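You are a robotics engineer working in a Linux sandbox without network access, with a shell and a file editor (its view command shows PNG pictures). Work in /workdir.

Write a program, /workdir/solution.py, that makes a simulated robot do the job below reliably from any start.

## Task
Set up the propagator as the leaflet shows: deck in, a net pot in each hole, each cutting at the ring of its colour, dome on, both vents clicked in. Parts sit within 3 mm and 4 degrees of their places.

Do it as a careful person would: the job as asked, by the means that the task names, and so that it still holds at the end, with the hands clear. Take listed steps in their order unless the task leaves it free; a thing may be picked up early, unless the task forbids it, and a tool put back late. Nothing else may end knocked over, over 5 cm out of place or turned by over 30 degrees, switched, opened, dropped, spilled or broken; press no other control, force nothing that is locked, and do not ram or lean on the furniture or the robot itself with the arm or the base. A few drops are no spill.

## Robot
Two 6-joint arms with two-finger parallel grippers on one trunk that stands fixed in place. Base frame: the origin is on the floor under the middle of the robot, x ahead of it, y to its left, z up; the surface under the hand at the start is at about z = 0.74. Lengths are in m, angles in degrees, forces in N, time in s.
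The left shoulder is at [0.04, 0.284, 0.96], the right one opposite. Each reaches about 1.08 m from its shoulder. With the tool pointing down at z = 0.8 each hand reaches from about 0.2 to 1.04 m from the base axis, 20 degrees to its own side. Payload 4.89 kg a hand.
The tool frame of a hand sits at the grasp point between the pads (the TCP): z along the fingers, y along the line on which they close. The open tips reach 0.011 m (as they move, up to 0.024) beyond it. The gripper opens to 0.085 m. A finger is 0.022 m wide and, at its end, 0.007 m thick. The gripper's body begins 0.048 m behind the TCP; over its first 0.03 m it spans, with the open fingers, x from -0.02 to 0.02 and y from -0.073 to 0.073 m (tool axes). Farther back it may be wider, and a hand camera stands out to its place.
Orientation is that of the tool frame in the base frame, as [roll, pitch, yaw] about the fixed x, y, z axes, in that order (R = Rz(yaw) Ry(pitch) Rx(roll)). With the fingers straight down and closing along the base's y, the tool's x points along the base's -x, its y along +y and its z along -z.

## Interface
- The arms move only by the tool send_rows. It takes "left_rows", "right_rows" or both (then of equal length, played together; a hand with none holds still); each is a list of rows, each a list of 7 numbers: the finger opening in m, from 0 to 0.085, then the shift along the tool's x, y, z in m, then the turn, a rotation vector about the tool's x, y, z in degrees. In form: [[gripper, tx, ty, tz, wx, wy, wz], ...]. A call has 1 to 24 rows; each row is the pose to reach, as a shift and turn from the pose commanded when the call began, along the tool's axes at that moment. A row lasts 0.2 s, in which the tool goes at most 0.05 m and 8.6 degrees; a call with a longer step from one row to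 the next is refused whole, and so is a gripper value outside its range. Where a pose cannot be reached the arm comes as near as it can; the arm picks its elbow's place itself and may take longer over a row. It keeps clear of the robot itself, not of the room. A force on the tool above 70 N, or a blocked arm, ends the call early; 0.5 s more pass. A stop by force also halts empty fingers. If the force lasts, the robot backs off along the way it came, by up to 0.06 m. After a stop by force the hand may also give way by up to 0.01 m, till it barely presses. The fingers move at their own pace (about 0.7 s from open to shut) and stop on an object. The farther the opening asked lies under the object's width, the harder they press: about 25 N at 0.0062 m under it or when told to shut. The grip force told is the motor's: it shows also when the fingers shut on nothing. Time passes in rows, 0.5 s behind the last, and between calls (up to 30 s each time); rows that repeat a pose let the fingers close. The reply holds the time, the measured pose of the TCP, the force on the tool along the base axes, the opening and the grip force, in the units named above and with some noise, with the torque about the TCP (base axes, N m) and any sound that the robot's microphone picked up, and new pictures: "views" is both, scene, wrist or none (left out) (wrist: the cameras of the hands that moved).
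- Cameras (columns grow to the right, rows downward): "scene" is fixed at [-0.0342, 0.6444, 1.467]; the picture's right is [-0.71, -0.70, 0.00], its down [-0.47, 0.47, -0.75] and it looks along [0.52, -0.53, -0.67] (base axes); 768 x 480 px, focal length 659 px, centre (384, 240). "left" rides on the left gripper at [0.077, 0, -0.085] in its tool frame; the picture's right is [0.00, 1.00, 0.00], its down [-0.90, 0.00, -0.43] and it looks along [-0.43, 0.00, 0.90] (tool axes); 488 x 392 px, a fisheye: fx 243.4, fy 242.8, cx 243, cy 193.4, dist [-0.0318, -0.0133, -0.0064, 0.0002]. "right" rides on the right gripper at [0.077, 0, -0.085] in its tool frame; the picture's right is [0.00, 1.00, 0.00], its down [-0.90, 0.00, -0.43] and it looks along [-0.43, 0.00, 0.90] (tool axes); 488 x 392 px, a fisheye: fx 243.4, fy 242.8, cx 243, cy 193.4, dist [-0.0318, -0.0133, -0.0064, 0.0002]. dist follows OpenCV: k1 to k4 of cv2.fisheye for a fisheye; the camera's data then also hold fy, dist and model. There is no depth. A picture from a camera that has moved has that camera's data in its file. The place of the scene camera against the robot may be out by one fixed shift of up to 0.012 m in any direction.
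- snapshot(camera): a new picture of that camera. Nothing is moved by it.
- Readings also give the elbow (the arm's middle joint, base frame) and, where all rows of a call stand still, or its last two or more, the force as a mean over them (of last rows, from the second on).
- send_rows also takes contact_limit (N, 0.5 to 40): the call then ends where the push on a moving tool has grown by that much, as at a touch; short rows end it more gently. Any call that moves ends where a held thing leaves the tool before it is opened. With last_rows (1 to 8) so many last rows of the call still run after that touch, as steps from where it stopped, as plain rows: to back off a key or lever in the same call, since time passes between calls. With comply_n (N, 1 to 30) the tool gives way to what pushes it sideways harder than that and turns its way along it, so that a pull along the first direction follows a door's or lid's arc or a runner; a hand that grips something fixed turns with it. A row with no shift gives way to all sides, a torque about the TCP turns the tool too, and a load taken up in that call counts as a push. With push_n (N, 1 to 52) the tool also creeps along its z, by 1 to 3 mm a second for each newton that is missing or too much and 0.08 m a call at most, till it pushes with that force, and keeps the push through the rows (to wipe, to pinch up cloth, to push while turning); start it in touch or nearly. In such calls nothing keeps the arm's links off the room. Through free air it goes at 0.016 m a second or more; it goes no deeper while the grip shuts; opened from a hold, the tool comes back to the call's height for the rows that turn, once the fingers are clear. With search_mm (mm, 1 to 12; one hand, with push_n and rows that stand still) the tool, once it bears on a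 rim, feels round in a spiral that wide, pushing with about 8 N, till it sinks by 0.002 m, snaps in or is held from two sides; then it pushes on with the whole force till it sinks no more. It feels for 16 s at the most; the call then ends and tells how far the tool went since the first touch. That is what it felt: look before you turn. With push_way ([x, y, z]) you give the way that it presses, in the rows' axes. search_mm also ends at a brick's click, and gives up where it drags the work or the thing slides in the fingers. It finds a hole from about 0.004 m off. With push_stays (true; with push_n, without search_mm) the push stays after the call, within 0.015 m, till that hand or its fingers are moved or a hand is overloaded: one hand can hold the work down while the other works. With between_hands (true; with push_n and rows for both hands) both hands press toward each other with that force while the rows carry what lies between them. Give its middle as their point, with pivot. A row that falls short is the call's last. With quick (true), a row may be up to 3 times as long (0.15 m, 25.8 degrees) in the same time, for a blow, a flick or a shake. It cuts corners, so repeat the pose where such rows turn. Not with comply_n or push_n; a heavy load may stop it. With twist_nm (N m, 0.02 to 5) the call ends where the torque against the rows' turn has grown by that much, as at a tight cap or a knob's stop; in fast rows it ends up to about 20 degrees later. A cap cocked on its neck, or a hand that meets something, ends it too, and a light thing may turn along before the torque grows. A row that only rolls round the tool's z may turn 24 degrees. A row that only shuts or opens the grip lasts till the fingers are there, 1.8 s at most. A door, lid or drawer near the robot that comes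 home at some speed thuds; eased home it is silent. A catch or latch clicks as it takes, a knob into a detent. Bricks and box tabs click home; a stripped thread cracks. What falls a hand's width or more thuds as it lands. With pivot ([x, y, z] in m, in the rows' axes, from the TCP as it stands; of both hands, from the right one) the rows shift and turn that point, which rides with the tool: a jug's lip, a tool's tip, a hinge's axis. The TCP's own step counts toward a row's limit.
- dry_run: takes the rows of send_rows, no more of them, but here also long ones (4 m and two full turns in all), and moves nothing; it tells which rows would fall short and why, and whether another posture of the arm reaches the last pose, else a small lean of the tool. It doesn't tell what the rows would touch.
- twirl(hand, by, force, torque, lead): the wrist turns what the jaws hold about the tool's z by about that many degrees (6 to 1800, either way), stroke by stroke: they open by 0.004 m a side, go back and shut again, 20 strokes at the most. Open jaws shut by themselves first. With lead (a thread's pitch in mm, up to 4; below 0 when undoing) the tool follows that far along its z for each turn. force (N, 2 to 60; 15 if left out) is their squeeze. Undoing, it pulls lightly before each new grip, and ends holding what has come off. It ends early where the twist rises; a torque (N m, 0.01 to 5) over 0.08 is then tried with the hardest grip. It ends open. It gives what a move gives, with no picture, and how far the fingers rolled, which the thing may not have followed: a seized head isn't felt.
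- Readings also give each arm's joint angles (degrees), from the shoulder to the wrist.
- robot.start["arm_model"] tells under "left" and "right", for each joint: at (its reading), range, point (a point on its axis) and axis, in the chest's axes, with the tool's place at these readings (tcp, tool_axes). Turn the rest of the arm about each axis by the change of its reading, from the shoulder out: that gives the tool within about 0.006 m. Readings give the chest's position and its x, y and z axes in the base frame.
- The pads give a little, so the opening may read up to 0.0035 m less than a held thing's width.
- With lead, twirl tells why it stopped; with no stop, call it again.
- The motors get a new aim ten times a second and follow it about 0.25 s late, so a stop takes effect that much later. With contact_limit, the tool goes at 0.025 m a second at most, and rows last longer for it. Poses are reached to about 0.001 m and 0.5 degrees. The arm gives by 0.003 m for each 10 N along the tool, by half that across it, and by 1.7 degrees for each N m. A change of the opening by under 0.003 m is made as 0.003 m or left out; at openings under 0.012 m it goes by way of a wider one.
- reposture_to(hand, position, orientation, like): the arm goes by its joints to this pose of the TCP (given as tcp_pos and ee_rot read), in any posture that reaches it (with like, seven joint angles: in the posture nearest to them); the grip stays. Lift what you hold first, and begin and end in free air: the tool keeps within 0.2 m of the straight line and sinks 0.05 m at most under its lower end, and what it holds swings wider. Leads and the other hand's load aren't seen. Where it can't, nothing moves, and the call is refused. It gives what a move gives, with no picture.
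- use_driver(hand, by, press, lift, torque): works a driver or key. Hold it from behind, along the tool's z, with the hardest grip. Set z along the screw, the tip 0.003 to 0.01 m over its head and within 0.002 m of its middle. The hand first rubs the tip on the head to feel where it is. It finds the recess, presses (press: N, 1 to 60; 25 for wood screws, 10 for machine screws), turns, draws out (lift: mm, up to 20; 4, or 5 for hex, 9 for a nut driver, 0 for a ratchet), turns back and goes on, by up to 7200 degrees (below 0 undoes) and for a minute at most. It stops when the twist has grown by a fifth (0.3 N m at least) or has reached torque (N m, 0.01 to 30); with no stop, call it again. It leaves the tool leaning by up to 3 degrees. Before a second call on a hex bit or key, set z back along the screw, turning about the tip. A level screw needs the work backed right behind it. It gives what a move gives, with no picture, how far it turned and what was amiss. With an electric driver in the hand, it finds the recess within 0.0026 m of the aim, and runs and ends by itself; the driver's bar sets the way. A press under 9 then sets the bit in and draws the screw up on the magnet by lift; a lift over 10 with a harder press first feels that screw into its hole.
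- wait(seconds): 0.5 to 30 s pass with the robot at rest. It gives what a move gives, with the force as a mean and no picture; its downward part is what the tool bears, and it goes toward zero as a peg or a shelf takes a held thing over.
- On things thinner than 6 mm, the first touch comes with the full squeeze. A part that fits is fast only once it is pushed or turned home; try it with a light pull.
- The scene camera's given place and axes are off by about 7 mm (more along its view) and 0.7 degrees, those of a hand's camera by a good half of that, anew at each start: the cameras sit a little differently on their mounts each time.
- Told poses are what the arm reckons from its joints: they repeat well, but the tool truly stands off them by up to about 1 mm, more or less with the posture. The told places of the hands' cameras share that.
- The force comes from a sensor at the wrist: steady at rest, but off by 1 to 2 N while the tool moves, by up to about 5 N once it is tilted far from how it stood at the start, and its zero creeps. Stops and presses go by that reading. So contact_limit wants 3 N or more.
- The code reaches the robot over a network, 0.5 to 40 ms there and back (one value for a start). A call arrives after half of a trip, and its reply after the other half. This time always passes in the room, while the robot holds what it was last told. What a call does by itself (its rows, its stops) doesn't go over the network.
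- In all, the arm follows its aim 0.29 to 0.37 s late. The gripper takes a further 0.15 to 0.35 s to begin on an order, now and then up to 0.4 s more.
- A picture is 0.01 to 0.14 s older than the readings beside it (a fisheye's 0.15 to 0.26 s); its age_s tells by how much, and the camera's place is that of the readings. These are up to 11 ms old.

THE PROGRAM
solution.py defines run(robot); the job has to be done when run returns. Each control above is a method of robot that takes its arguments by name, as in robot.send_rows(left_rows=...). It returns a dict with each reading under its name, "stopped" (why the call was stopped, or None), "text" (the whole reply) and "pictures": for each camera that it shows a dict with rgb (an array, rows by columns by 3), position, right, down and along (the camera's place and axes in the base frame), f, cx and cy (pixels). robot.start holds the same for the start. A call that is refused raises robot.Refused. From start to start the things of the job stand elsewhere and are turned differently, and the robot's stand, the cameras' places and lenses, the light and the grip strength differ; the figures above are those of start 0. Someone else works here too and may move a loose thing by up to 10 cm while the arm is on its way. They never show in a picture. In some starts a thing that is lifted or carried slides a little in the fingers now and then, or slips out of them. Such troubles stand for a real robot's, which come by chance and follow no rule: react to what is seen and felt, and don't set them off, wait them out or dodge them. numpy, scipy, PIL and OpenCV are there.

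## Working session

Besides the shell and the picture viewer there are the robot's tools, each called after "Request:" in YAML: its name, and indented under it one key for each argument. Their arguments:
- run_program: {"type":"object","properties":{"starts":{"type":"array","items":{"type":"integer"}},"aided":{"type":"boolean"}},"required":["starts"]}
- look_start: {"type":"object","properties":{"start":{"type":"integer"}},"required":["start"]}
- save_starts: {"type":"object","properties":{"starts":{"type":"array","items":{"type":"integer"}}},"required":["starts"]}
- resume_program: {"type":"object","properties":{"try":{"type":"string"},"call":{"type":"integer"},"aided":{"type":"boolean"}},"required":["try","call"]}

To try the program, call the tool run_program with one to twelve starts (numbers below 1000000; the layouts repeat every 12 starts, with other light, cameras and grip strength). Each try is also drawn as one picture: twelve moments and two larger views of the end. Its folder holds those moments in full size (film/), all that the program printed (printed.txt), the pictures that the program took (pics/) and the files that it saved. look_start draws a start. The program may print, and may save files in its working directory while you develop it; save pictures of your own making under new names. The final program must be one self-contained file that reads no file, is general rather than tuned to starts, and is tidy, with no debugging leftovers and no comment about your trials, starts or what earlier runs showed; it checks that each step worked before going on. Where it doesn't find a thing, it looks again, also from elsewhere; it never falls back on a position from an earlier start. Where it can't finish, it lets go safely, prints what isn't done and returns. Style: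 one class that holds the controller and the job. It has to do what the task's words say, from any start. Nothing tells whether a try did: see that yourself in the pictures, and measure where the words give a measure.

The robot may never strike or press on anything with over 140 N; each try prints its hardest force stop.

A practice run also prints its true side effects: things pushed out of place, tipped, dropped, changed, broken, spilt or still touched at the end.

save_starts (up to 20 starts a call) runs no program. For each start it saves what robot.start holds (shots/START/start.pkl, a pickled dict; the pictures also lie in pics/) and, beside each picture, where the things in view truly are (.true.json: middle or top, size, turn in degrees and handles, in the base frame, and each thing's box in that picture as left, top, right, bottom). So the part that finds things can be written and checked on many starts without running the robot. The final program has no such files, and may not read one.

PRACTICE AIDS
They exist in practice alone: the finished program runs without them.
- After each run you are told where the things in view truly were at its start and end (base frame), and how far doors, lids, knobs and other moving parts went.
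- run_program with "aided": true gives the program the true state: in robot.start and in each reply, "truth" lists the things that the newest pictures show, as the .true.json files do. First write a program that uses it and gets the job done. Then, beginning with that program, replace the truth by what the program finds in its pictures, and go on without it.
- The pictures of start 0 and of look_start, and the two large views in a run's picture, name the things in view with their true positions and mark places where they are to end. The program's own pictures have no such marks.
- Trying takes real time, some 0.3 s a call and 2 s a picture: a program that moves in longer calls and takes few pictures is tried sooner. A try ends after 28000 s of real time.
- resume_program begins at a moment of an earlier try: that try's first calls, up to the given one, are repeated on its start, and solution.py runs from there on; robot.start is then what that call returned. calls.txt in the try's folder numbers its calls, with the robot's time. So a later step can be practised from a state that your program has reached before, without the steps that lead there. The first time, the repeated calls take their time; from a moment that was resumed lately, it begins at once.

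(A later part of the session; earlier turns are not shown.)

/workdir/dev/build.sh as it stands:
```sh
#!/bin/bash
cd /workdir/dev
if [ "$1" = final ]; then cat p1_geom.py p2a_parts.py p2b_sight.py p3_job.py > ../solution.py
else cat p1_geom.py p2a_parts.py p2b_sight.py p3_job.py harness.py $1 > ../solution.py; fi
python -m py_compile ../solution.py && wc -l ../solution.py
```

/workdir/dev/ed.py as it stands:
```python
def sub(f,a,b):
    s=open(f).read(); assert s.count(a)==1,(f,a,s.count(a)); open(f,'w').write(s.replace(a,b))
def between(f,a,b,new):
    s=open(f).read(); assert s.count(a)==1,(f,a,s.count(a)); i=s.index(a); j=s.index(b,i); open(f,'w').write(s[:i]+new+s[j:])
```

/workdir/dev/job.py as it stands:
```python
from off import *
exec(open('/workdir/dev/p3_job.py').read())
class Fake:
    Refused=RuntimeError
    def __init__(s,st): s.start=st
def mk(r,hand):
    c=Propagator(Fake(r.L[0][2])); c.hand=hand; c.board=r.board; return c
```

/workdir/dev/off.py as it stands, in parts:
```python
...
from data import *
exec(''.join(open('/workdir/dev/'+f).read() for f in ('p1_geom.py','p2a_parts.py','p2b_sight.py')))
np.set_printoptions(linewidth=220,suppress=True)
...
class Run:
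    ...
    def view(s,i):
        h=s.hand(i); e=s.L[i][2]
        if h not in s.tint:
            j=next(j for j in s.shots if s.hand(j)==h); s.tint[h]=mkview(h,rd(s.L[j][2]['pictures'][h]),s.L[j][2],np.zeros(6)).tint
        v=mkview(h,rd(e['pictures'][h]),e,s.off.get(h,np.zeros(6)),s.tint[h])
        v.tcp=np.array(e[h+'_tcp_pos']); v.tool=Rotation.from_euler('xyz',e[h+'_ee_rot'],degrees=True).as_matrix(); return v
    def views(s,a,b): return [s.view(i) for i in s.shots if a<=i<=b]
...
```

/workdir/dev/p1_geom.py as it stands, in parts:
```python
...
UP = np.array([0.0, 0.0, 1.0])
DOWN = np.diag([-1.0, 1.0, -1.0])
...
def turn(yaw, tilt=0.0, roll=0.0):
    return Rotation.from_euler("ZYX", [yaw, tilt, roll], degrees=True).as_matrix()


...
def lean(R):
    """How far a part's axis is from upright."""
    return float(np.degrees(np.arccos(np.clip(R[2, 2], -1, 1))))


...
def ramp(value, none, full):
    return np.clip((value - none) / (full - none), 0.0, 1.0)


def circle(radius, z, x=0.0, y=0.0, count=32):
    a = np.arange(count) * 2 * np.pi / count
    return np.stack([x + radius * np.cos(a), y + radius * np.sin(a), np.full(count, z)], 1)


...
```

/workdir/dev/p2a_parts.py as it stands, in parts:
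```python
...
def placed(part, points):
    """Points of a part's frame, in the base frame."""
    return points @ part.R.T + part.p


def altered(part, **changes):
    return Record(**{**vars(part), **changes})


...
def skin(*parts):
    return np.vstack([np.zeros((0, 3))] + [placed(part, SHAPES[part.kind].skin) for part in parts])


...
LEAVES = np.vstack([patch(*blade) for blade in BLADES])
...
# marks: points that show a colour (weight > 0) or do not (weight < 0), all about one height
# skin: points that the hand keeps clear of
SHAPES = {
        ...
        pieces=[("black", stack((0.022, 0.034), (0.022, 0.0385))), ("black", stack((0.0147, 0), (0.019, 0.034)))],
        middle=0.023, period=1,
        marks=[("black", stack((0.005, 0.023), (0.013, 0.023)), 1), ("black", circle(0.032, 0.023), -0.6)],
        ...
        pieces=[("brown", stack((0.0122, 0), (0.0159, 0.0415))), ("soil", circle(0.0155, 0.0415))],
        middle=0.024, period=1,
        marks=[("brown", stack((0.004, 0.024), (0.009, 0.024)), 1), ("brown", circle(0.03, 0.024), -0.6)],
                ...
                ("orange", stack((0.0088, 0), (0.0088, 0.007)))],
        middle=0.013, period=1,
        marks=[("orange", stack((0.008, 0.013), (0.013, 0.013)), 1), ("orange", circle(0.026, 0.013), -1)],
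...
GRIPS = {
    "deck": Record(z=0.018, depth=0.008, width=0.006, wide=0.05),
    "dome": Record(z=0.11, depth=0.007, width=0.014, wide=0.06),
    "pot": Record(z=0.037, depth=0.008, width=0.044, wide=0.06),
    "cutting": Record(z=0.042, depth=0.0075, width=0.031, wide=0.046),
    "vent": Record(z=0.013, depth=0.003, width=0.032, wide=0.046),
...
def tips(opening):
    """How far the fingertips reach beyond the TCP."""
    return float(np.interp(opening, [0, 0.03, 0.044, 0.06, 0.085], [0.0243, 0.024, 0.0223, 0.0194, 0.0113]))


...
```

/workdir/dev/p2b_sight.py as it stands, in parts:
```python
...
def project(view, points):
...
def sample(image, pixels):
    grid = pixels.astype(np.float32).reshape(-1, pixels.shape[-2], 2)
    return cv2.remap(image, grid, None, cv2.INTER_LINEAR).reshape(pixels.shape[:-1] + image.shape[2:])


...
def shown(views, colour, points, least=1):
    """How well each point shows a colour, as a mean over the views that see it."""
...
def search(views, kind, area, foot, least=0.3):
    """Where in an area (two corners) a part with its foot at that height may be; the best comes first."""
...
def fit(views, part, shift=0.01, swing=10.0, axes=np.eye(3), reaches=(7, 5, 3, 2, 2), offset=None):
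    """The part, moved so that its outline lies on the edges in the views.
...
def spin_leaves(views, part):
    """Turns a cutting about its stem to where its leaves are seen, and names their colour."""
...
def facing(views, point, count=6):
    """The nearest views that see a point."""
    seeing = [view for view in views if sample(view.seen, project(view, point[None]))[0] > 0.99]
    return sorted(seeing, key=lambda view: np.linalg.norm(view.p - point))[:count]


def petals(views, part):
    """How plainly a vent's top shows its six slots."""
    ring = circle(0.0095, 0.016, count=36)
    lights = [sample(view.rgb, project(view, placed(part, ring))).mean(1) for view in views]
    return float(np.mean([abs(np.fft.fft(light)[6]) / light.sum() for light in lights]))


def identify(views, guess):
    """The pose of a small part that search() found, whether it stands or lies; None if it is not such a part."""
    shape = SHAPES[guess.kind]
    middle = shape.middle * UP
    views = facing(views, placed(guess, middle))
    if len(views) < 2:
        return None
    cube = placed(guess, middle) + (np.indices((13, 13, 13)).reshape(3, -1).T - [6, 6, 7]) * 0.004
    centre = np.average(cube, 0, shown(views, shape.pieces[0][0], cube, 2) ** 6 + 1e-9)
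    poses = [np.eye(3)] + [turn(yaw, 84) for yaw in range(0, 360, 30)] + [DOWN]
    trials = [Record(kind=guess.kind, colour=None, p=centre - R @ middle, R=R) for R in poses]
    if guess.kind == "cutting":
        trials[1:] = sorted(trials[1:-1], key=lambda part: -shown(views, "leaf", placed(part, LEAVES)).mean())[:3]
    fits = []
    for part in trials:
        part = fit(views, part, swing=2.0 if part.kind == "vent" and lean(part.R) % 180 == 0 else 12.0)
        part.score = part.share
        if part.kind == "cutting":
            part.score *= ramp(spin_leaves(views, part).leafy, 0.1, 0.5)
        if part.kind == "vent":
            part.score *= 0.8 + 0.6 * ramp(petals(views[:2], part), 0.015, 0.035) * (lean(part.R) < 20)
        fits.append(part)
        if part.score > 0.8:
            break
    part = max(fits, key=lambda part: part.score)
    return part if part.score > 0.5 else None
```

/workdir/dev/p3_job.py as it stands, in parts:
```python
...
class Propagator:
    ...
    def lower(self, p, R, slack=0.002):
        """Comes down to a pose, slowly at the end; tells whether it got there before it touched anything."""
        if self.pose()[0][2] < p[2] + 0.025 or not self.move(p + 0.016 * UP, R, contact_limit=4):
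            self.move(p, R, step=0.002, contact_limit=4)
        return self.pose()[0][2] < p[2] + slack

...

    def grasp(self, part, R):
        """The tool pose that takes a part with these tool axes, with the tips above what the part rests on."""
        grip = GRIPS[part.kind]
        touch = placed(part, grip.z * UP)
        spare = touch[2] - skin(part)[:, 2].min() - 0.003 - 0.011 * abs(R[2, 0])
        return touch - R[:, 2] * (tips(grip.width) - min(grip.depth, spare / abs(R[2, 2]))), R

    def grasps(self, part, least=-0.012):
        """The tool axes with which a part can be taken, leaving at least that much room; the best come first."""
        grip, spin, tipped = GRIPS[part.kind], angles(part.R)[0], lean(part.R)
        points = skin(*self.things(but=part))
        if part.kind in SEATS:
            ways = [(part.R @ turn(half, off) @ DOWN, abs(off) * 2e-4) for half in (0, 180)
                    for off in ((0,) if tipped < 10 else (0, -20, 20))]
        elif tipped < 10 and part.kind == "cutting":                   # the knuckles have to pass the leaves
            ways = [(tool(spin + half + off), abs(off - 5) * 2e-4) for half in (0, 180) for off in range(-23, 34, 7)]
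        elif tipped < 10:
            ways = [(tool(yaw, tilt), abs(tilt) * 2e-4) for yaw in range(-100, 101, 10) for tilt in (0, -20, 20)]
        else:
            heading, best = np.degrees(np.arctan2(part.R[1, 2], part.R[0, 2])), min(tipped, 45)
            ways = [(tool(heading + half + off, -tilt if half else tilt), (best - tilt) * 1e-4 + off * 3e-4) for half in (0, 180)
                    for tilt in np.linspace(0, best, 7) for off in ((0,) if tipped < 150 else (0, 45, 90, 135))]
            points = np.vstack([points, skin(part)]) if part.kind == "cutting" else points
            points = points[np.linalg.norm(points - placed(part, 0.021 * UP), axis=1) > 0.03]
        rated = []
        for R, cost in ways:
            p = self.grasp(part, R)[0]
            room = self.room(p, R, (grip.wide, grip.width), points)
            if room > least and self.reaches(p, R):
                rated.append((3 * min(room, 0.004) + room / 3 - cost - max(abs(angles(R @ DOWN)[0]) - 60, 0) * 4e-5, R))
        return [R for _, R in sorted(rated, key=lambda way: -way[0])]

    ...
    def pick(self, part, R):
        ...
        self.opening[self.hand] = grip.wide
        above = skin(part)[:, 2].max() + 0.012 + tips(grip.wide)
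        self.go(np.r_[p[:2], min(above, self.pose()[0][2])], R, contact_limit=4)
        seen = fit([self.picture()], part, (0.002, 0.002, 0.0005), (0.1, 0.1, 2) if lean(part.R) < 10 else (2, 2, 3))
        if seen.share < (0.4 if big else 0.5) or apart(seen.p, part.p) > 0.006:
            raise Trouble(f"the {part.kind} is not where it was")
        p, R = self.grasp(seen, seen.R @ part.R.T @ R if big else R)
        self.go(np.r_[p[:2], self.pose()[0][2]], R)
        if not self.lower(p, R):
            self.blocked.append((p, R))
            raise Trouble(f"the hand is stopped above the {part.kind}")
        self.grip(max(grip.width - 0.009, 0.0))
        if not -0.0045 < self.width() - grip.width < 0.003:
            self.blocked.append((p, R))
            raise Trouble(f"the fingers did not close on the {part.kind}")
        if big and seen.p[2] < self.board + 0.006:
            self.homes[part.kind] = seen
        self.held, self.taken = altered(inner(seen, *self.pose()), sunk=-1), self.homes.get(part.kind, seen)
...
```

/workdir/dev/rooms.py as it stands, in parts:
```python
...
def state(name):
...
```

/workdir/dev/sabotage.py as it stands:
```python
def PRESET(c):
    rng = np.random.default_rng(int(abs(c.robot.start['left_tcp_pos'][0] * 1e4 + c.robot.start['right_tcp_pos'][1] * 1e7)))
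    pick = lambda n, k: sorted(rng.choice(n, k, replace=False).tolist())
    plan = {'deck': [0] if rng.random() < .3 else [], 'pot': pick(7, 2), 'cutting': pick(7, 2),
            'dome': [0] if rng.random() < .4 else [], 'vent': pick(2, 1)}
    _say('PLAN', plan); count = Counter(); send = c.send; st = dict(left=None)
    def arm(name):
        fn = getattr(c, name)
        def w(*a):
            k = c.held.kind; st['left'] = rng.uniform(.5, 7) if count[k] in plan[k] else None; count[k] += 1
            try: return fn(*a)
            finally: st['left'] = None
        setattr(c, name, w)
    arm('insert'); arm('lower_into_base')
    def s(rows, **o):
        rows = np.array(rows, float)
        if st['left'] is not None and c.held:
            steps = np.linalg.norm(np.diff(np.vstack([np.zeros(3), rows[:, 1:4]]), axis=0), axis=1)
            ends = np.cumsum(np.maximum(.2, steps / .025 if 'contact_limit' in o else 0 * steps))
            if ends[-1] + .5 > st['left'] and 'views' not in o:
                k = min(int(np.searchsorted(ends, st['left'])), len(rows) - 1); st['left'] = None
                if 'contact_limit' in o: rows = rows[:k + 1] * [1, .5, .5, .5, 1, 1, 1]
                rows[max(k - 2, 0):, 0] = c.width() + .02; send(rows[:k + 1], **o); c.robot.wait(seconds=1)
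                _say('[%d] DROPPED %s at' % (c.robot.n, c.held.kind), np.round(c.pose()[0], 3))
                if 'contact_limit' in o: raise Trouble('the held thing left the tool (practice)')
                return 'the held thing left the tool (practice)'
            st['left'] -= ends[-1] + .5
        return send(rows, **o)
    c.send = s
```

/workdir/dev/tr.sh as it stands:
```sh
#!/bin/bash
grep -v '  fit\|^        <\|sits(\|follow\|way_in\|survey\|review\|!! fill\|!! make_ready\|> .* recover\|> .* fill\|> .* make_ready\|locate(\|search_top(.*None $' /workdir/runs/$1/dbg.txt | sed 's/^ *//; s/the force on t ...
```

```bash
cd /workdir/dev; export OMP_NUM_THREADS=1 OPENBLAS_NUM_THREADS=1; cat > e.py <<'E'
from ed import *
f='p2b_sight.py'
between(f,'    poses = [np.eye(3)] + [turn(yaw, 84)','    part = max(fits, key=lambda part: part.score)','''    poses = [np.eye(3)] + [turn(yaw, tilt) for tilt in shape.lies for yaw in range(0, 360, 30)] + [DOWN]
    trials = [Record(kind=guess.kind, colour=None, p=centre - R @ middle, R=R) for R in poses]
    if guess.kind == "cutting":
        trials[1:] = sorted(trials[1:-1], key=lambda part: -shown(views, "leaf", placed(part, LEAVES)).mean())[:3]
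    fits = []
    for part in trials:
        part = fit(views, part, swing=(1, 1, 12) if part.kind == "vent" else 12)
        part.score = part.share
        if part.kind == "cutting":
            part.score *= ramp(spin_leaves(views, part).leafy, 0.1, 0.5)
        if part.kind == "vent":            # it is nearly as round from every side, but only its top has slots
            slots = ramp(petals(views[:2], part), 0.012, 0.03)
            part.score *= 0.4 + slots - 0.15 * (lean(part.R) > 20) if lean(part.R) < 70 else 0.85
        fits.append(part)
        if part.score > (1.05 if part.kind == "vent" else 0.8):
            break
''')
f='p2a_parts.py'
sub(f,'middle=0.023, period=1,','middle=0.023, period=1, lies=[84],')
sub(f,'middle=0.024, period=1,','middle=0.024, period=1, lies=[84],')
sub(f,'middle=0.013, period=1,','middle=0.013, period=1, lies=[44, 90],')
sub(f,'# skin: points','# lies: the tilts at which it can lie on its side\n# skin: points')
f='p3_job.py'
between(f,'    def grasp(self, part, R):','    def grasps(self','''    def grasp(self, part, R):
        """The tool pose that takes a part with these tool axes, with the tips above what the part rests on.

        Where tilted pads would hardly reach the part, they take it with their lower corners.
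        """
        grip, slope = GRIPS[part.kind], abs(R[2, 0])
        touch = placed(part, grip.z * UP)
        spare = touch[2] - skin(part)[:, 2].min() - 0.0025 - 0.011 * slope
        shift = 0.007 if spare < 0.002 and slope > 0.1 else 0.0
        depth = min(grip.depth, (spare + shift * slope) / abs(R[2, 2]))
        return touch - R[:, 2] * (tips(grip.width) - depth) + R[:, 0] * shift * np.sign(R[2, 0]), R

''')
sub(f,'''        if not self.lower(p, R):
            self.blocked.append((p, R))''','''        if not self.lower(p, R, slack=0.002 if lean(part.R) < 20 else 0.007):
            self.blocked.append((p, R))''')
E
python e.py; cat > t.py <<'E'
from rooms import *
import glob,os
def ident(V,c):
    g=search(V,'vent',(c[:2]-.03,c[:2]+.03),.749,.3)
    p=identify(V,g[0]) if g else None
    return '-' if not p else '%.0f:%.2f'%(lean(p.R),p.score)+('' if g[0].score>.42 else '(g%.2f)'%g[0].score)
t0=time.time()
for name in sorted(os.path.basename(d) for d in glob.glob('/workdir/runs/01[567]_*')):
    r=Run(name); T=open(r.dir+'/dbg.txt').read(); c=state(name)
    n=[int(m[1]) for m in re.finditer(r'\[(\d+)\] survey\(',T)][:3]; out=[]
    for k in n[:2]:
        V=[r.view(i) for i in [i for i in r.shots if i<=k][-6:]]
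        out+=[ident(V,v.p) for v in c.loose if v.kind=='vent' and len(facing(V,placed(v,.013*UP)))>1]
    print(name[-2:],*out,end=' | ')
print(time.time()-t0)
for name,a,b,c in (('017_start55',654,666,[549,15,758.5]),('017_start55',667,679,[549,15,758.5]),('017_start55',704,716,[550,15,758.5]),('017_start55',740,752,[550,8,758.5]),('017_start58',696,704,[456,-41,749.5]),('017_start58',868,880,[578,-2,758.5]),('017_start58',881,893,[578,-2,758.5]),
   ('017_start55',865,877,[573,-34,0]),('017_start55',878,891,[573,-34,0]),('017_start55',894,900,[573,-34,0]),('017_start55',932,938,[573,-34,0])):
    print(ident(Run(name).views(a,b),np.array(c)/1000),end=' ')
E
timeout 570 python t.py
```

```text
28 0:1.16 0:0.94 0:1.18 0:1.13 | 31 0:0.94 0:1.04 0:1.00 0:1.11 | 32 0:0.98 0:0.83 0:1.15 0:1.10 | 33 0:1.11 0:0.81 0:1.17 0:0.85 | 34 0:1.14 0:0.93 0:1.03 0:0.88 | 35 0:0.92 0:0.86 0:1.09 44:0.84 | 37 0:0.96 44:0.89 0:1.14 0:1.13 | 39 0:1.12 0:0.97 0:0.98 44:0.84 | 42 0:1.12 0:0.76 0:1.00 44:0.85 | 48 44:0.93 44:0.64 0:0.95 44:0.65 | 49 44:0.91 0:1.03 0:1.09 0:1.09 | 50 0:0.92 0:0.87 0:1.00 0:1.00 | 51 0:1.15 0:0.99 0:1.10 0:0.99 | 52 0:1.13 0:0.99 0:1.15 0:1.00 | 53 0:0.97 0:1.00 0:0.95 0:1.02 | 54 0:1.15 0:0.92 0:1.12 0:1.09 | 55 0:0.95 0:0.97 0:1.01 0:0.98 | 56 0:0.98 44:0.72 0:1.00 0:0.82 | 57 0:1.14 0:0.92 0:1.12 0:0.92 | 58 0:1.12 0:0.87 0:1.10 0:0.92 | 61 44:0.90 0:0.91 0:1.09 0:1.13 | 74.37463784217834
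180:0.79 180:0.78 180:0.80 180:0.78 180:0.62 180:0.82 180:0.82 44:0.60 90:0.59 44:0.98 0:1.05 
```

```bash
cd /workdir/dev; export OMP_NUM_THREADS=1 OPENBLAS_NUM_THREADS=1; cat > t.py <<'E'
from rooms import *
def pur(views,part):
    ring = circle(0.0095, 0.016, count=36); out=[]
    for view in views:
        F=np.abs(np.fft.rfft(sample(view.rgb, project(view, placed(part, ring))).mean(1))); out.append(F[6]**2/((F[1:]**2).sum()+(.02*F[0])**2))
    return np.mean(out)
def table(V,c):
    g=search(V,'vent',(c[:2]-.03,c[:2]+.03),.749,.3)[0]; m=.013*UP; V=facing(V,placed(g,m))
    cube = placed(g, m) + (np.indices((13, 13, 13)).reshape(3, -1).T - [6, 6, 7]) * 0.004
    centre = np.average(cube, 0, shown(V, 'orange', cube, 2) ** 6 + 1e-9); out=[]
    for t in (0,44,90,180):
        p=max((fit(V,Record(kind='vent',p=centre-turn(y,t)@m,R=turn(y,t)),swing=(1,1,12)) for y in (range(0,360,30) if t%180 else [0])),key=lambda p:p.share)
        out.append('%d: s%.2f p%.2f z%3.0f'%(t,p.share,pur(V[:2],p),1000*(skin(p)[:,2].min()-.749)))
    return '  '.join(out)
for name in ('016_start48','015_start42','017_start56','015_start37'):
    r=Run(name); T=open(r.dir+'/dbg.txt').read(); c=state(name)
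    for k in [int(m[1]) for m in re.finditer(r'\[(\d+)\] survey\(',T)][:2]:
        V=[r.view(i) for i in [i for i in r.shots if i<=k][-6:]]
        for v in c.loose:
            if v.kind=='vent': print('up  ',table(V,v.p))
for w,name,a,b,c in (('down','017_start55',654,666,[549,15,758.5]),('down','017_start58',696,704,[456,-41,749.5]),
   ('edge','017_start55',865,877,[573,-34,0]),('edge','017_start55',878,891,[573,-34,0]),('edge','017_start55',894,900,[573,-34,0]),('edge','017_start55',932,938,[573,-34,0])):
    print(w,table(Run(name).views(a,b),np.array(c)/1000))
E
timeout 570 python t.py
```

```text
up   0: s0.67 p0.16 z -1  44: s0.75 p0.08 z -6  90: s0.69 p0.00 z -6  180: s0.73 p0.04 z  3
up   0: s0.41 p0.32 z -5  44: s0.51 p0.06 z -4  90: s0.43 p0.00 z -6  180: s0.43 p0.28 z  3
up   0: s0.68 p0.18 z -2  44: s0.75 p0.10 z -7  90: s0.63 p0.00 z -7  180: s0.74 p0.02 z  2
up   0: s0.40 p0.31 z -6  44: s0.52 p0.07 z -5  90: s0.45 p0.05 z -8  180: s0.43 p0.27 z  3
up   0: s0.80 p0.41 z -0  44: s0.83 p0.13 z -5  90: s0.71 p0.02 z -6  180: s0.84 p0.03 z  4
up   0: s0.55 p0.50 z -0  44: s0.62 p0.03 z -4  90: s0.60 p0.01 z -6  180: s0.56 p0.37 z  3
up   0: s0.71 p0.08 z -2  44: s0.74 p0.04 z -8  90: s0.70 p0.04 z-11  180: s0.76 p0.14 z  2
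up   0: s0.60 p0.48 z -7  44: s0.70 p0.04 z -8  90: s0.62 p0.03 z -8  180: s0.71 p0.48 z  3
up   0: s0.70 p0.47 z  0  44: s0.74 p0.08 z -5  90: s0.61 p0.02 z -5  180: s0.72 p0.04 z  5
up   0: s0.50 p0.36 z -7  44: s0.58 p0.04 z-12  90: s0.54 p0.02 z-13  180: s0.56 p0.25 z -3
up   0: s0.71 p0.51 z -0  44: s0.76 p0.09 z -6  90: s0.64 p0.01 z -8  180: s0.72 p0.03 z  5
up   0: s0.58 p0.67 z -1  44: s0.57 p0.06 z-12  90: s0.54 p0.04 z -8  180: s0.61 p0.47 z  3
up   0: s0.68 p0.47 z -1  44: s0.70 p0.12 z -5  90: s0.59 p0.01 z -9  180: s0.73 p0.05 z  3
up   0: s0.60 p0.46 z -2  44: s0.71 p0.13 z -6  90: s0.57 p0.01 z -6  180: s0.67 p0.49 z  3
up   0: s0.82 p0.42 z -1  44: s0.79 p0.13 z -7  90: s0.65 p0.03 z -6  180: s0.86 p0.14 z  3
up   0: s0.81 p0.51 z -1  44: s0.75 p0.07 z -6  90: s0.61 p0.01 z-10  180: s0.83 p0.30 z  3
down 0: s0.95 p0.00 z -5  44: s0.94 p0.02 z -7  90: s0.80 p0.01 z -8  180: s0.93 p0.02 z -1
down 0: s0.73 p0.01 z-14  44: s0.69 p0.02 z-16  90: s0.51 p0.05 z-18  180: s0.73 p0.01 z-10
edge 0: s0.59 p0.02 z  1  44: s0.67 p0.00 z -0  90: s0.70 p0.01 z -1  180: s0.50 p0.01 z  8
edge 0: s0.44 p0.02 z  4  44: s0.61 p0.02 z  1  90: s0.69 p0.01 z -1  180: s0.45 p0.04 z  9
edge 0: s0.72 p0.03 z  4  44: s0.80 p0.02 z  2  90: s0.80 p0.00 z -1  180: s0.72 p0.03 z  7
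edge 0: s0.76 p0.05 z  3  44: s0.79 p0.02 z  1  90: s0.83 p0.01 z -0  180: s0.78 p0.01 z  7
```

```bash
cd /workdir/dev; export OMP_NUM_THREADS=1 OPENBLAS_NUM_THREADS=1; cat > e.py <<'E'
from ed import *
f='p2b_sight.py'
between(f,'    poses = [np.eye(3)] + [turn(yaw, tilt)','    part = max(fits, key=lambda part: part.score)','''    poses = [np.eye(3)] + [turn(yaw, 86) for yaw in range(0, 360, 30)] + [DOWN]
    trials = [Record(kind=guess.kind, colour=None, p=centre - R @ middle, R=R) for R in poses]
    if guess.kind == "cutting":
        trials[1:] = sorted(trials[1:-1], key=lambda part: -shown(views, "leaf", placed(part, LEAVES)).mean())[:3]
    fits = []
    for part in trials:
        part = fit(views, part, swing=(1, 1, 12) if part.kind == "vent" else 12)
        part.score = part.share
        if part.kind == "cutting":
            part.score *= ramp(spin_leaves(views, part).leafy, 0.1, 0.5)
        if part.kind == "vent":            # it is nearly as round from every side, but only its top has slots
            part.score *= 0.4 + ramp(slots(views[:4], part), 0.1, 0.2) if lean(part.R) < 20 else 0.85
        fits.append(part)
        if part.score > 0.8:
            break
''')
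between(f,'def petals(','def identify(','''def slots(views, part):
    """How much of the pattern round a vent's top is that of its six slots, in the view that shows them best."""
    rings = [placed(part, circle(0.0095, z, count=36)) for z in (0.016, 0.0185)]
    waves = np.abs(np.fft.rfft([sample(view.rgb, project(view, ring)).mean(1) for view in views for ring in rings])) ** 2
    return float((waves[:, 6] / (waves[:, 1:].sum(1) + 4e-4 * waves[:, 0])).max())


''')
f='p2a_parts.py'
sub(f,'middle=0.023, period=1, lies=[84],','middle=0.023, period=1,')
sub(f,'middle=0.024, period=1, lies=[84],','middle=0.024, period=1,')
sub(f,'middle=0.013, period=1, lies=[44, 90],','middle=0.013, period=1,')
sub(f,'# lies: the tilts at which it can lie on its side\n','')
E
python e.py; cat > t.py <<'E'
from rooms import *
import glob,os
def ident(V,c):
    g=search(V,'vent',(c[:2]-.03,c[:2]+.03),.749,.3)
    p=identify(V,g[0]) if g else None
    if not p: return '-'
    F=facing(V,placed(p,.013*UP)); u=fit(F,altered(p,R=np.eye(3),p=placed(p,.013*UP)-.013*UP),swing=1.)
    return '%.0f:%.2f/%.2f'%(lean(p.R),p.score,slots(F[:4],u))
out=[]
for name in sorted(os.path.basename(d) for d in glob.glob('/workdir/runs/01[567]_*')):
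    r=Run(name); T=open(r.dir+'/dbg.txt').read(); c=state(name)
    for k in [int(m[1]) for m in re.finditer(r'\[(\d+)\] survey\(',T)][:2]:
        V=[r.view(i) for i in [i for i in r.shots if i<=k][-6:]]
        out+=[ident(V,v.p) for v in c.loose if v.kind=='vent' and len(facing(V,placed(v,.013*UP)))>1]
print(len(out),[o for o in out if not o.startswith('0:')], sorted(out,key=lambda o:o.split('/')[-1])[:8], sorted(out)[:8])
for name,a,b,c in (('017_start55',654,666,[549,15,758.5]),('017_start55',667,679,[549,15,758.5]),('017_start55',704,716,[550,15,758.5]),('017_start55',740,752,[550,8,758.5]),('017_start58',696,704,[456,-41,749.5]),('017_start58',868,880,[578,-2,758.5]),('017_start58',881,893,[578,-2,758.5]),
   ('017_start55',865,877,[573,-34,0]),('017_start55',878,891,[573,-34,0]),('017_start55',894,900,[573,-34,0]),('017_start55',932,938,[573,-34,0])):
    print(ident(Run(name).views(a,b),np.array(c)/1000),end=' ')
E
timeout 570 python t.py
```

```text
84 [] ['0:0.82/0.48', '0:0.56/0.51', '0:0.81/0.53', '0:0.80/0.53', '0:0.58/0.53', '0:0.85/0.57', '0:0.83/0.65', '0:0.70/0.65'] ['0:0.56/0.51', '0:0.58/0.53', '0:0.70/0.65', '0:0.76/0.94', '0:0.80/0.53', '0:0.81/0.53', '0:0.81/0.76', '0:0.82/0.48']
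180:0.79/0.01 180:0.78/0.00 180:0.80/0.01 180:0.78/0.00 180:0.62/0.01 180:0.82/0.03 180:0.82/0.00 85:0.59/0.02 86:0.59/0.02 87:0.70/0.04 87:0.71/0.09 
```

```bash
cd /workdir/dev; sed -i 's/ramp(slots(views\[:4\], part), 0.1, 0.2)/ramp(slots(views[:4], part), 0.15, 0.35)/' p2b_sight.py; sed -i "s/'pot': pick(7, 2)/'pot': pick(6, 1)/; s/'vent': pick(2, 1)}/'vent': [0, 2]}/; s/rng.uniform(.5, 7) if/rng.uniform(.5, 3.5 if k == 'vent' else 7) if/" sabotage.py; ./build.sh sabotage.py; ./tr.sh 017_start56 | grep 'DROPPED vent'; ./tr.sh 017_start54 | grep -B3 -A3 'stopped above the cutting';  ./tr.sh 017_start58 | grep -B3 -A3 'stopped above the cutting'
```

```text
1482 ../solution.py
[523] DROPPED vent at [ 0.574 -0.129  0.959]
[397 721s] > left pick <lime [495.9, 52.1, 812.5] y-174.1 l96.3 s0.85 err[0.1, 0.8, -4.2] t90> R[-87.9, -15.0, 0.0]
[403] STOPPED  9 (left hand): force w [0.4946 0.0995 0.8276] [ 1.2 -1.8 -1.1]
[403] lower() = False [494.6, 99.5, 827.6] f[1.2, -1.8, -1.1] t[-0.17, 0.15, -0.1]
[403] !! pick: the hand is stopped above the cutting
[441] search_top(deck cutting) = None <lime [495.0, 51.9, 814.5] y-169.6 l98.9 s0.87 err[-0.2, 0.2, -4.6] t90>
[441 797s] > right pick <lime [495.0, 51.9, 814.5] y-169.6 l98.9 s0.87 err[-0.2, 0.2, -4.6] t90> R[91.3, 22.5, -0.0]
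[447] lower() = True [493.3, 98.2, 823.5] f[0.2, 0.0, 0.7] t[0.04, 0.05, 0.01]
[393 702s] > left pick <lime [737.5, 56.2, 807.3] y1.7 l73.2 s0.84 err[0.9, -2.8, 9.3] t89> R[-5.7, -37.5, 0.0]
[399] STOPPED  9 (left hand): force w [0.6859 0.0608 0.8344] [-0.8  0.5  1.5]
[399] lower() = False [685.9, 60.8, 834.4] f[-0.8, 0.5, 1.5] t[-0.04, 0.04, -0.03]
[399] !! pick: the hand is stopped above the cutting
[437] search_top(deck cutting) = None <lime [735.4, 55.4, 808.1] y-3.4 l73.9 s0.86 err[-1.3, -3.5, 9.5] t89>
[437 776s] > right pick <lime [735.4, 55.4, 808.1] y-3.4 l73.9 s0.86 err[-1.3, -3.5, 9.5] t89> R[174.1, 45.0, 0.0]
[445] lower() = True [684.1, 61.5, 832.0] f[-0.1, 1.4, 0.1] t[-0.16, -0.12, -0.1]
```

Request:
run_program:
  starts: [59,60,62,63,64,65]
  aided: true

```text
start 59: the program ran to its end; ended at 1368 s after 766 calls; force stops 0; side effects: none; picture: runs/018_start59/film.png
truly, at the start (base frame, m): green propagator base middle [0.69, 0.09, 0.777], turned -90.0 degrees; grey cell deck middle [0.695, -0.175, 0.762], turned -90.0 degrees; black net pot middle [0.61, 0.558, 0.758], turned 14.0 degrees; lime cutting middle [0.573, -0.096, 0.801], turned -49.0 degrees; black net pot middle [0.481, 0.444, 0.768], turned 12.0 degrees; lime cutting middle [0.506, -0.39, 0.757], turned -168.0 degrees; black net pot middle [0.511, 0.369, 0.768], turned 132.0 degrees; marbled cutting middle [0.535, 0.025, 0.801], turned 0.0 degrees; black net pot middle [0.495, 0.289, 0.768], turned 80.0 degrees; marbled cutting middle [0.481, -0.134, 0.801], turned -6.0 degrees; black net pot middle [0.585, 0.262, 0.768], turned -28.0 degrees; purple cutting middle [0.482, -0.057, 0.801], turned 81.0 degrees; black net pot middle [0.535, 0.16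, 0.768], turned -90.0 degrees; purple cutting middle [0.535, -0.231, 0.801], turned 0.0 degrees; clear propagator dome middle [0.695, 0.355, 0.809], turned -90.0 degrees; orange air vent middle [0.56, 0.092, 0.758], turned -90.0 degrees
truly, at the end (base frame, m): green propagator base middle [0.69, 0.09, 0.777], turned -90.0 degrees; grey cell deck middle [0.69, 0.09, 0.804], turned -90.0 degrees; black net pot middle [0.657, 0.031, 0.779], turned 16.0 degrees; lime cutting middle [0.723, 0.151, 0.816], turned -9.0 degrees; black net pot middle [0.723, 0.03, 0.779], turned 32.0 degrees; lime cutting middle [0.655, 0.15, 0.816], turned 166.0 degrees; black net pot middle [0.657, 0.09, 0.779], turned -171.0 degrees; marbled cutting middle [0.724, 0.089, 0.816], turned -40.0 degrees; black net pot middle [0.723, 0.09, 0.779], turned 157.0 degrees; marbled cutting middle [0.657, 0.091, 0.816], turned 53.0 degrees; black net pot middle [0.655, 0.15, 0.779], turned -58.0 degrees; purple cutting middle [0.723, 0.031, 0.816], turned -53.0 degrees; black net pot middle [0.722, 0.151, 0.779], turned 3.0 degrees; purple cutting middle [0.657, 0.031, 0.816], turned 45.0 degrees; clear propagator dome middle [0.689, 0.091, 0.856], turned -90.0 degrees; orange air vent middle [0.689, 0.149, 0.897], turned 60.0 degrees
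the deck: the held thing left the tool (practice)
the pot for marbled ring 1: the held thing left the tool (practice)
the cutting for lime ring 1: the held thing left the tool (practice)
the cutting for marbled ring 1: the held thing left the tool (practice)
the dome: the held thing left the tool (practice)
the dome: the dome does not sit in the base
vent 1: the held thing left the tool (practice)
vent 2: the held thing left the tool (practice)
The propagator is set up.

start 60: the program ran to its end; ended at 1092 s after 615 calls; force stops 0; side effects: none; picture: runs/018_start60/film.png
truly, at the start (base frame, m): green propagator base middle [0.59, 0.04, 0.777], turned -90.0 degrees; grey cell deck middle [0.595, -0.225, 0.762], turned -90.0 degrees; black net pot middle [0.507, 0.5, 0.758], turned -10.0 degrees; lime cutting middle [0.47, -0.146, 0.801], turned 83.0 degrees; black net pot middle [0.372, 0.397, 0.768], turned 83.0 degrees; lime cutting middle [0.404, -0.374, 0.801], turned -53.0 degrees; black net pot middle [0.435, 0.299, 0.768], turned -90.0 degrees; marbled cutting middle [0.374, -0.035, 0.801], turned -93.0 degrees; black net pot middle [0.479, 0.241, 0.768], turned -88.0 degrees; marbled cutting middle [0.398, -0.219, 0.801], turned 133.0 degrees; black net pot middle [0.384, 0.18, 0.768], turned 91.0 degrees; purple cutting middle [0.435, -0.089, 0.801], turned 0.0 degrees; black net pot middle [0.435, 0.11, 0.768], turned -90.0 degrees; purple cutting middle [0.381, -0.288, 0.801], turned -73.0 degrees; clear propagator dome middle [0.595, 0.305, 0.809], turned -90.0 degrees; orange air vent middle [0.46, 0.042, 0.758], turned -90.0 degrees
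truly, at the end (base frame, m): green propagator base middle [0.59, 0.04, 0.777], turned -90.0 degrees; grey cell deck middle [0.591, 0.04, 0.804], turned -90.0 degrees; black net pot middle [0.557, -0.02, 0.779], turned -28.0 degrees; lime cutting middle [0.624, 0.101, 0.816], turned -161.0 degrees; black net pot middle [0.623, -0.02, 0.779], turned 104.0 degrees; lime cutting middle [0.557, 0.1, 0.816], turned 1.0 degrees; black net pot middle [0.557, 0.04, 0.779], turned -33.0 degrees; marbled cutting middle [0.623, 0.04, 0.816], turned -40.0 degrees; black net pot middle [0.557, 0.1, 0.779], turned -114.0 degrees; marbled cutting middle [0.557, 0.04, 0.816], turned 143.0 degrees; black net pot middle [0.623, 0.039, 0.779], turned 148.0 degrees; purple cutting middle [0.623, -0.02, 0.816], turned -57.0 degrees; black net pot middle [0.624, 0.1, 0.779], turned -64.0 degrees; purple cutting middle [0.556, -0.019, 0.816], turned 30.0 degrees; clear propagator dome middle [0.589, 0.041, 0.856], turned -90.0 degrees; orange air vent middle [0.59, -0.017, 0.897], turned -116.0 degrees
the deck: the deck is not where it was
the pot for purple ring 1: the held thing left the tool (practice)
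the cutting for lime ring 2: the held thing left the tool (practice)
the cutting for marbled ring 2: the held thing left the tool (practice)
vent 1: the held thing left the tool (practice)
vent 2: the held thing left the tool (practice)
The propagator is set up.

start 62: the program ran to its end; ended at 2179 s after 1275 calls; force stops 0; side effects: none; picture: runs/018_start62/film.png
truly, at the start (base frame, m): green propagator base middle [0.64, 0.04, 0.777], turned -90.0 degrees; grey cell deck middle [0.645, -0.225, 0.762], turned -90.0 degrees; black net pot middle [0.507, 0.441, 0.768], turned 34.0 degrees; lime cutting middle [0.543, -0.181, 0.801], turned 92.0 degrees; black net pot middle [0.43, 0.364, 0.768], turned -150.0 degrees; lime cutting middle [0.476, -0.438, 0.756], turned -6.0 degrees; black net pot middle [0.485, 0.299, 0.768], turned -90.0 degrees; marbled cutting middle [0.514, -0.071, 0.801], turned 92.0 degrees; black net pot middle [0.485, 0.236, 0.768], turned -90.0 degrees; marbled cutting middle [0.444, -0.197, 0.801], turned -165.0 degrees; black net pot middle [0.434, 0.171, 0.768], turned 177.0 degrees; purple cutting middle [0.442, -0.126, 0.801], turned -153.0 degrees; black net pot middle [0.485, 0.11, 0.768], turned -90.0 degrees; purple cutting middle [0.427, -0.33, 0.801], turned -33.0 degrees; clear propagator dome middle [0.641, 0.284, 0.809], turned 33.0 degrees; orange air vent middle [0.488, 0.053, 0.758], turned -105.0 degrees
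truly, at the end (base frame, m): green propagator base middle [0.64, 0.04, 0.777], turned -90.0 degrees; grey cell deck middle [0.64, 0.039, 0.804], turned -90.0 degrees; black net pot middle [0.607, -0.021, 0.779], turned 136.0 degrees; lime cutting middle [0.672, 0.099, 0.816], turned 158.0 degrees; black net pot middle [0.673, -0.021, 0.779], turned -124.0 degrees; lime cutting middle [0.606, 0.099, 0.816], turned 3.0 degrees; black net pot middle [0.607, 0.039, 0.779], turned -34.0 degrees; marbled cutting middle [0.672, 0.04, 0.816], turned -160.0 degrees; black net pot middle [0.672, 0.039, 0.779], turned -145.0 degrees; marbled cutting middle [0.607, 0.039, 0.816], turned 145.0 degrees; black net pot middle [0.606, 0.099, 0.779], turned -150.0 degrees; purple cutting middle [0.486, -0.105, 0.813], turned 175.0 degrees; black net pot middle [0.672, 0.099, 0.779], turned 6.0 degrees; purple cutting middle [0.673, -0.021, 0.816], turned -45.0 degrees; clear propagator dome middle [0.641, 0.284, 0.809], turned 33.0 degrees; orange air vent middle [0.488, 0.053, 0.758], turned -105.0 degrees
the pot for marbled ring 1: the held thing left the tool (practice)
the cutting for purple ring 1: the held thing left the tool (practice)
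the cutting for purple ring 1: the held thing left the tool (practice)
the cutting for purple ring 2: no loose cutting is to be seen
the cutting for purple ring 2: no loose cutting is to be seen
the cutting for purple ring 2: no loose cutting is to be seen
the cutting for purple ring 2: no loose cutting is to be seen
the cutting for purple ring 2: no loose cutting is to be seen
the cutting for purple ring 2: no loose cutting is to be seen
the cutting for purple ring 2: no loose cutting is to be seen
the cutting for purple ring 2: no loose cutting is to be seen
the cutting for purple ring 2: no loose cutting is to be seen
the cutting for purple ring 2: no loose cutting is to be seen
Not done: the cutting for purple ring 2, the dome, vent 1, vent 2, the last look

start 63: the program ran to its end; ended at 1987 s after 1229 calls; force stops 0; side effects: pr vent0 on the floor; picture: runs/018_start63/film.png
truly, at the start (base frame, m): green propagator base middle [0.54, -0.01, 0.777], turned -90.0 degrees; grey cell deck middle [0.545, -0.275, 0.762], turned -90.0 degrees; black net pot middle [0.471, 0.384, 0.768], turned -151.0 degrees; lime cutting middle [0.442, -0.228, 0.801], turned 83.0 degrees; black net pot middle [0.342, 0.264, 0.768], turned -12.0 degrees; lime cutting middle [0.385, -0.395, 0.801], turned 0.0 degrees; black net pot middle [0.429, 0.232, 0.768], turned 71.0 degrees; marbled cutting middle [0.349, -0.064, 0.801], turned -64.0 degrees; black net pot middle [0.281, 0.167, 0.756], turned -80.0 degrees; marbled cutting middle [0.385, -0.267, 0.801], turned 0.0 degrees; black net pot middle [0.394, 0.146, 0.768], turned -61.0 degrees; purple cutting middle [0.419, -0.139, 0.801], turned -165.0 degrees; black net pot middle [0.385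, 0.06, 0.768], turned -90.0 degrees; purple cutting middle [0.333, -0.336, 0.801], turned 174.0 degrees; clear propagator dome middle [0.575, 0.223, 0.809], turned -117.0 degrees; orange air vent middle [0.41, -0.008, 0.758], turned -90.0 degrees
truly, at the end (base frame, m): green propagator base middle [0.54, -0.01, 0.777], turned -90.0 degrees; grey cell deck middle [0.541, -0.01, 0.804], turned -90.0 degrees; black net pot middle [0.573, -0.071, 0.779], turned -164.0 degrees; lime cutting middle [0.573, 0.05, 0.816], turned 27.0 degrees; black net pot middle [0.508, -0.009, 0.779], turned 44.0 degrees; lime cutting middle [0.507, 0.05, 0.816], turned 0.0 degrees; black net pot middle [0.574, -0.01, 0.779], turned 133.0 degrees; marbled cutting middle [0.574, -0.01, 0.816], turned -31.0 degrees; black net pot middle [0.507, -0.07, 0.779], turned -104.0 degrees; marbled cutting middle [0.509, -0.009, 0.816], turned -49.0 degrees; black net pot middle [0.507, 0.05, 0.779], turned -39.0 degrees; purple cutting middle [0.573, -0.07, 0.816], turned 79.0 degrees; black net pot middle [0.573, 0.049, 0.779], turned 5.0 degrees; purple cutting middle [0.508, -0.07, 0.816], turned -150.0 degrees; clear propagator dome middle [0.54, -0.01, 0.856], turned -90.0 degrees; orange air vent middle [0.091, -0.439, 0.009], turned 103.0 degrees
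the pot for purple ring 1: the held thing left the tool (practice)
the cutting for marbled ring 2: the held thing left the tool (practice)
vent 1: the held thing left the tool (practice)
vent 1: the vent is not where it was
vent 2: the fingers did not close on the vent
vent 2: the held thing left the tool (practice)
vent 2: no loose vent is to be seen
vent 2: no loose vent is to be seen
vent 2: no loose vent is to be seen
vent 2: no loose vent is to be seen
vent 2: no loose vent is to be seen
vent 2: no loose vent is to be seen
vent 2: no loose vent is to be seen
vent 2: no loose vent is to be seen
Not done: vent 2, the last look

start 64: the program ran to its end; ended at 1490 s after 890 calls; force stops 0; side effects: none; picture: runs/018_start64/film.png
truly, at the start (base frame, m): green propagator base middle [0.59, -0.01, 0.777], turned -90.0 degrees; grey cell deck middle [0.595, -0.275, 0.762], turned -90.0 degrees; black net pot middle [0.418, 0.404, 0.768], turned 108.0 degrees; lime cutting middle [0.435, -0.203, 0.801], turned 0.0 degrees; black net pot middle [0.435, 0.336, 0.768], turned 67.0 degrees; lime cutting middle [0.47, -0.415, 0.801], turned -31.0 degrees; black net pot middle [0.375, 0.248, 0.768], turned -15.0 degrees; marbled cutting middle [0.38, -0.063, 0.801], turned -79.0 degrees; black net pot middle [0.442, 0.125, 0.768], turned 176.0 degrees; marbled cutting middle [0.382, -0.273, 0.801], turned 49.0 degrees; black net pot middle [0.372, 0.103, 0.768], turned -125.0 degrees; purple cutting middle [0.468, -0.123, 0.801], turned -40.0 degrees; black net pot middle [0.435, 0.06, 0.768], turned -90.0 degrees; purple cutting middle [0.473, -0.292, 0.801], turned 156.0 degrees; clear propagator dome middle [0.616, 0.26, 0.809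], turned 51.0 degrees; orange air vent middle [0.46, -0.008, 0.758], turned -90.0 degrees
truly, at the end (base frame, m): green propagator base middle [0.59, -0.01, 0.777], turned -90.0 degrees; grey cell deck middle [0.59, -0.01, 0.804], turned -90.0 degrees; black net pot middle [0.557, -0.07, 0.779], turned -150.0 degrees; lime cutting middle [0.623, 0.05, 0.816], turned 36.0 degrees; black net pot middle [0.624, -0.07, 0.779], turned 87.0 degrees; lime cutting middle [0.558, 0.049, 0.816], turned 25.0 degrees; black net pot middle [0.557, -0.01, 0.779], turned 42.0 degrees; marbled cutting middle [0.624, -0.011, 0.816], turned -38.0 degrees; black net pot middle [0.624, -0.01, 0.779], turned -123.0 degrees; marbled cutting middle [0.557, -0.01, 0.816], turned -33.0 degrees; black net pot middle [0.558, 0.05, 0.779], turned -114.0 degrees; purple cutting middle [0.623, -0.07, 0.816], turned -52.0 degrees; black net pot middle [0.624, 0.05, 0.779], turned 5.0 degrees; purple cutting middle [0.557, -0.071, 0.816], turned -150.0 degrees; clear propagator dome middle [0.59, -0.009, 0.856], turned -90.0 degrees; orange air vent middle [0.496, 0.016, 0.758], turned 177.0 degrees
the deck: the held thing left the tool (practice)
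the pot for lime ring 2: the pot is not where it was
the pot for lime ring 2: the held thing left the tool (practice)
the cutting for lime ring 2: the held thing left the tool (practice)
the cutting for purple ring 2: the held thing left the tool (practice)
vent 1: the held thing left the tool (practice)
vent 2: the vent can't be taken
vent 2: stopped in row 4 (left hand): the force on the tool changed by as much as was asked; the commanded pose now lies on the row's line, as far along as the tool got
vent 2: stopped in row 4 (right hand): the force on the tool changed by as much as was asked; the commanded pose now lies on the row's line, as far along as the tool got
vent 2: the vent can't be taken
vent 2: stopped in row 4 (right hand): the force on the tool changed by as much as was asked; the commanded pose now lies on the row's line, as far along as the tool got
vent 2: the vent can't be taken
vent 2: stopped in row 4 (right hand): the force on the tool changed by as much as was asked; the commanded pose now lies on the row's line, as far along as the tool got
vent 2: the vent can't be taken
vent 2: stopped in row 2 (right hand): the force on the tool changed by as much as was asked; the commanded pose now lies on the row's line, as far along as the tool got
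vent 2: stopped in row 2 (left hand): the force on the tool changed by as much as was asked; the commanded pose now lies on the row's line, as far along as the tool got
Not done: vent 2, the last look

start 65: the program ran to its end; ended at 1110 s after 628 calls; force stops 0; side effects: none; picture: runs/018_start65/film.png
truly, at the start (base frame, m): green propagator base middle [0.632, -0.052, 0.777], turned 95.0 degrees; grey cell deck middle [0.645, -0.375, 0.762], turned -90.0 degrees; black net pot middle [0.498, 0.303, 0.768], turned -82.0 degrees; lime cutting middle [0.534, -0.296, 0.801], turned 132.0 degrees; black net pot middle [0.43, 0.276, 0.768], turned 121.0 degrees; lime cutting middle [0.529, -0.594, 0.756], turned -7.0 degrees; black net pot middle [0.452, 0.132, 0.768], turned -86.0 degrees; marbled cutting middle [0.485, -0.175, 0.801], turned 0.0 degrees; black net pot middle [0.562, 0.095, 0.768], turned -87.0 degrees; marbled cutting middle [0.485, -0.367, 0.801], turned 0.0 degrees; black net pot middle [0.485, 0.023, 0.768], turned -90.0 degrees; purple cutting middle [0.55, -0.22, 0.801], turned 79.0 degrees; black net pot middle [0.455, -0.043, 0.768], turned 96.0 degrees; purple cutting middle [0.502, -0.467, 0.801], turned -125.0 degrees; clear propagator dome middle [0.686, 0.185, 0.809], turned -97.0 degrees; orange air vent middle [0.51, -0.108, 0.758], turned -90.0 degrees
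truly, at the end (base frame, m): green propagator base middle [0.632, -0.052, 0.777], turned 95.0 degrees; grey cell deck middle [0.632, -0.052, 0.804], turned -85.0 degrees; black net pot middle [0.671, -0.108, 0.779], turned -82.0 degrees; lime cutting middle [0.659, 0.012, 0.816], turned 150.0 degrees; black net pot middle [0.605, -0.114, 0.779], turned -140.0 degrees; lime cutting middle [0.594, 0.005, 0.816], turned 151.0 degrees; black net pot middle [0.6, -0.055, 0.779], turned -29.0 degrees; marbled cutting middle [0.665, -0.049, 0.816], turned 25.0 degrees; black net pot middle [0.659, 0.011, 0.779], turned -92.0 degrees; marbled cutting middle [0.6, -0.055, 0.816], turned 22.0 degrees; black net pot middle [0.594, 0.005, 0.779], turned -66.0 degrees; purple cutting middle [0.671, -0.108, 0.816], turned -34.0 degrees; black net pot middle [0.665, -0.048, 0.779], turned 155.0 degrees; purple cutting middle [0.605, -0.114, 0.816], turned -143.0 degrees; clear propagator dome middle [0.632, -0.053, 0.856], turned 95.0 degrees; orange air vent middle [0.627, 0.005, 0.897], turned -34.0 degrees
the deck: the held thing left the tool (practice)
the pot for lime ring 2: the held thing left the tool (practice)
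the cutting for marbled ring 1: the held thing left the tool (practice)
the cutting for marbled ring 1: the held thing left the tool (practice)
vent 1: the held thing left the tool (practice)
vent 2: the held thing left the tool (practice)
The propagator is set up.
```

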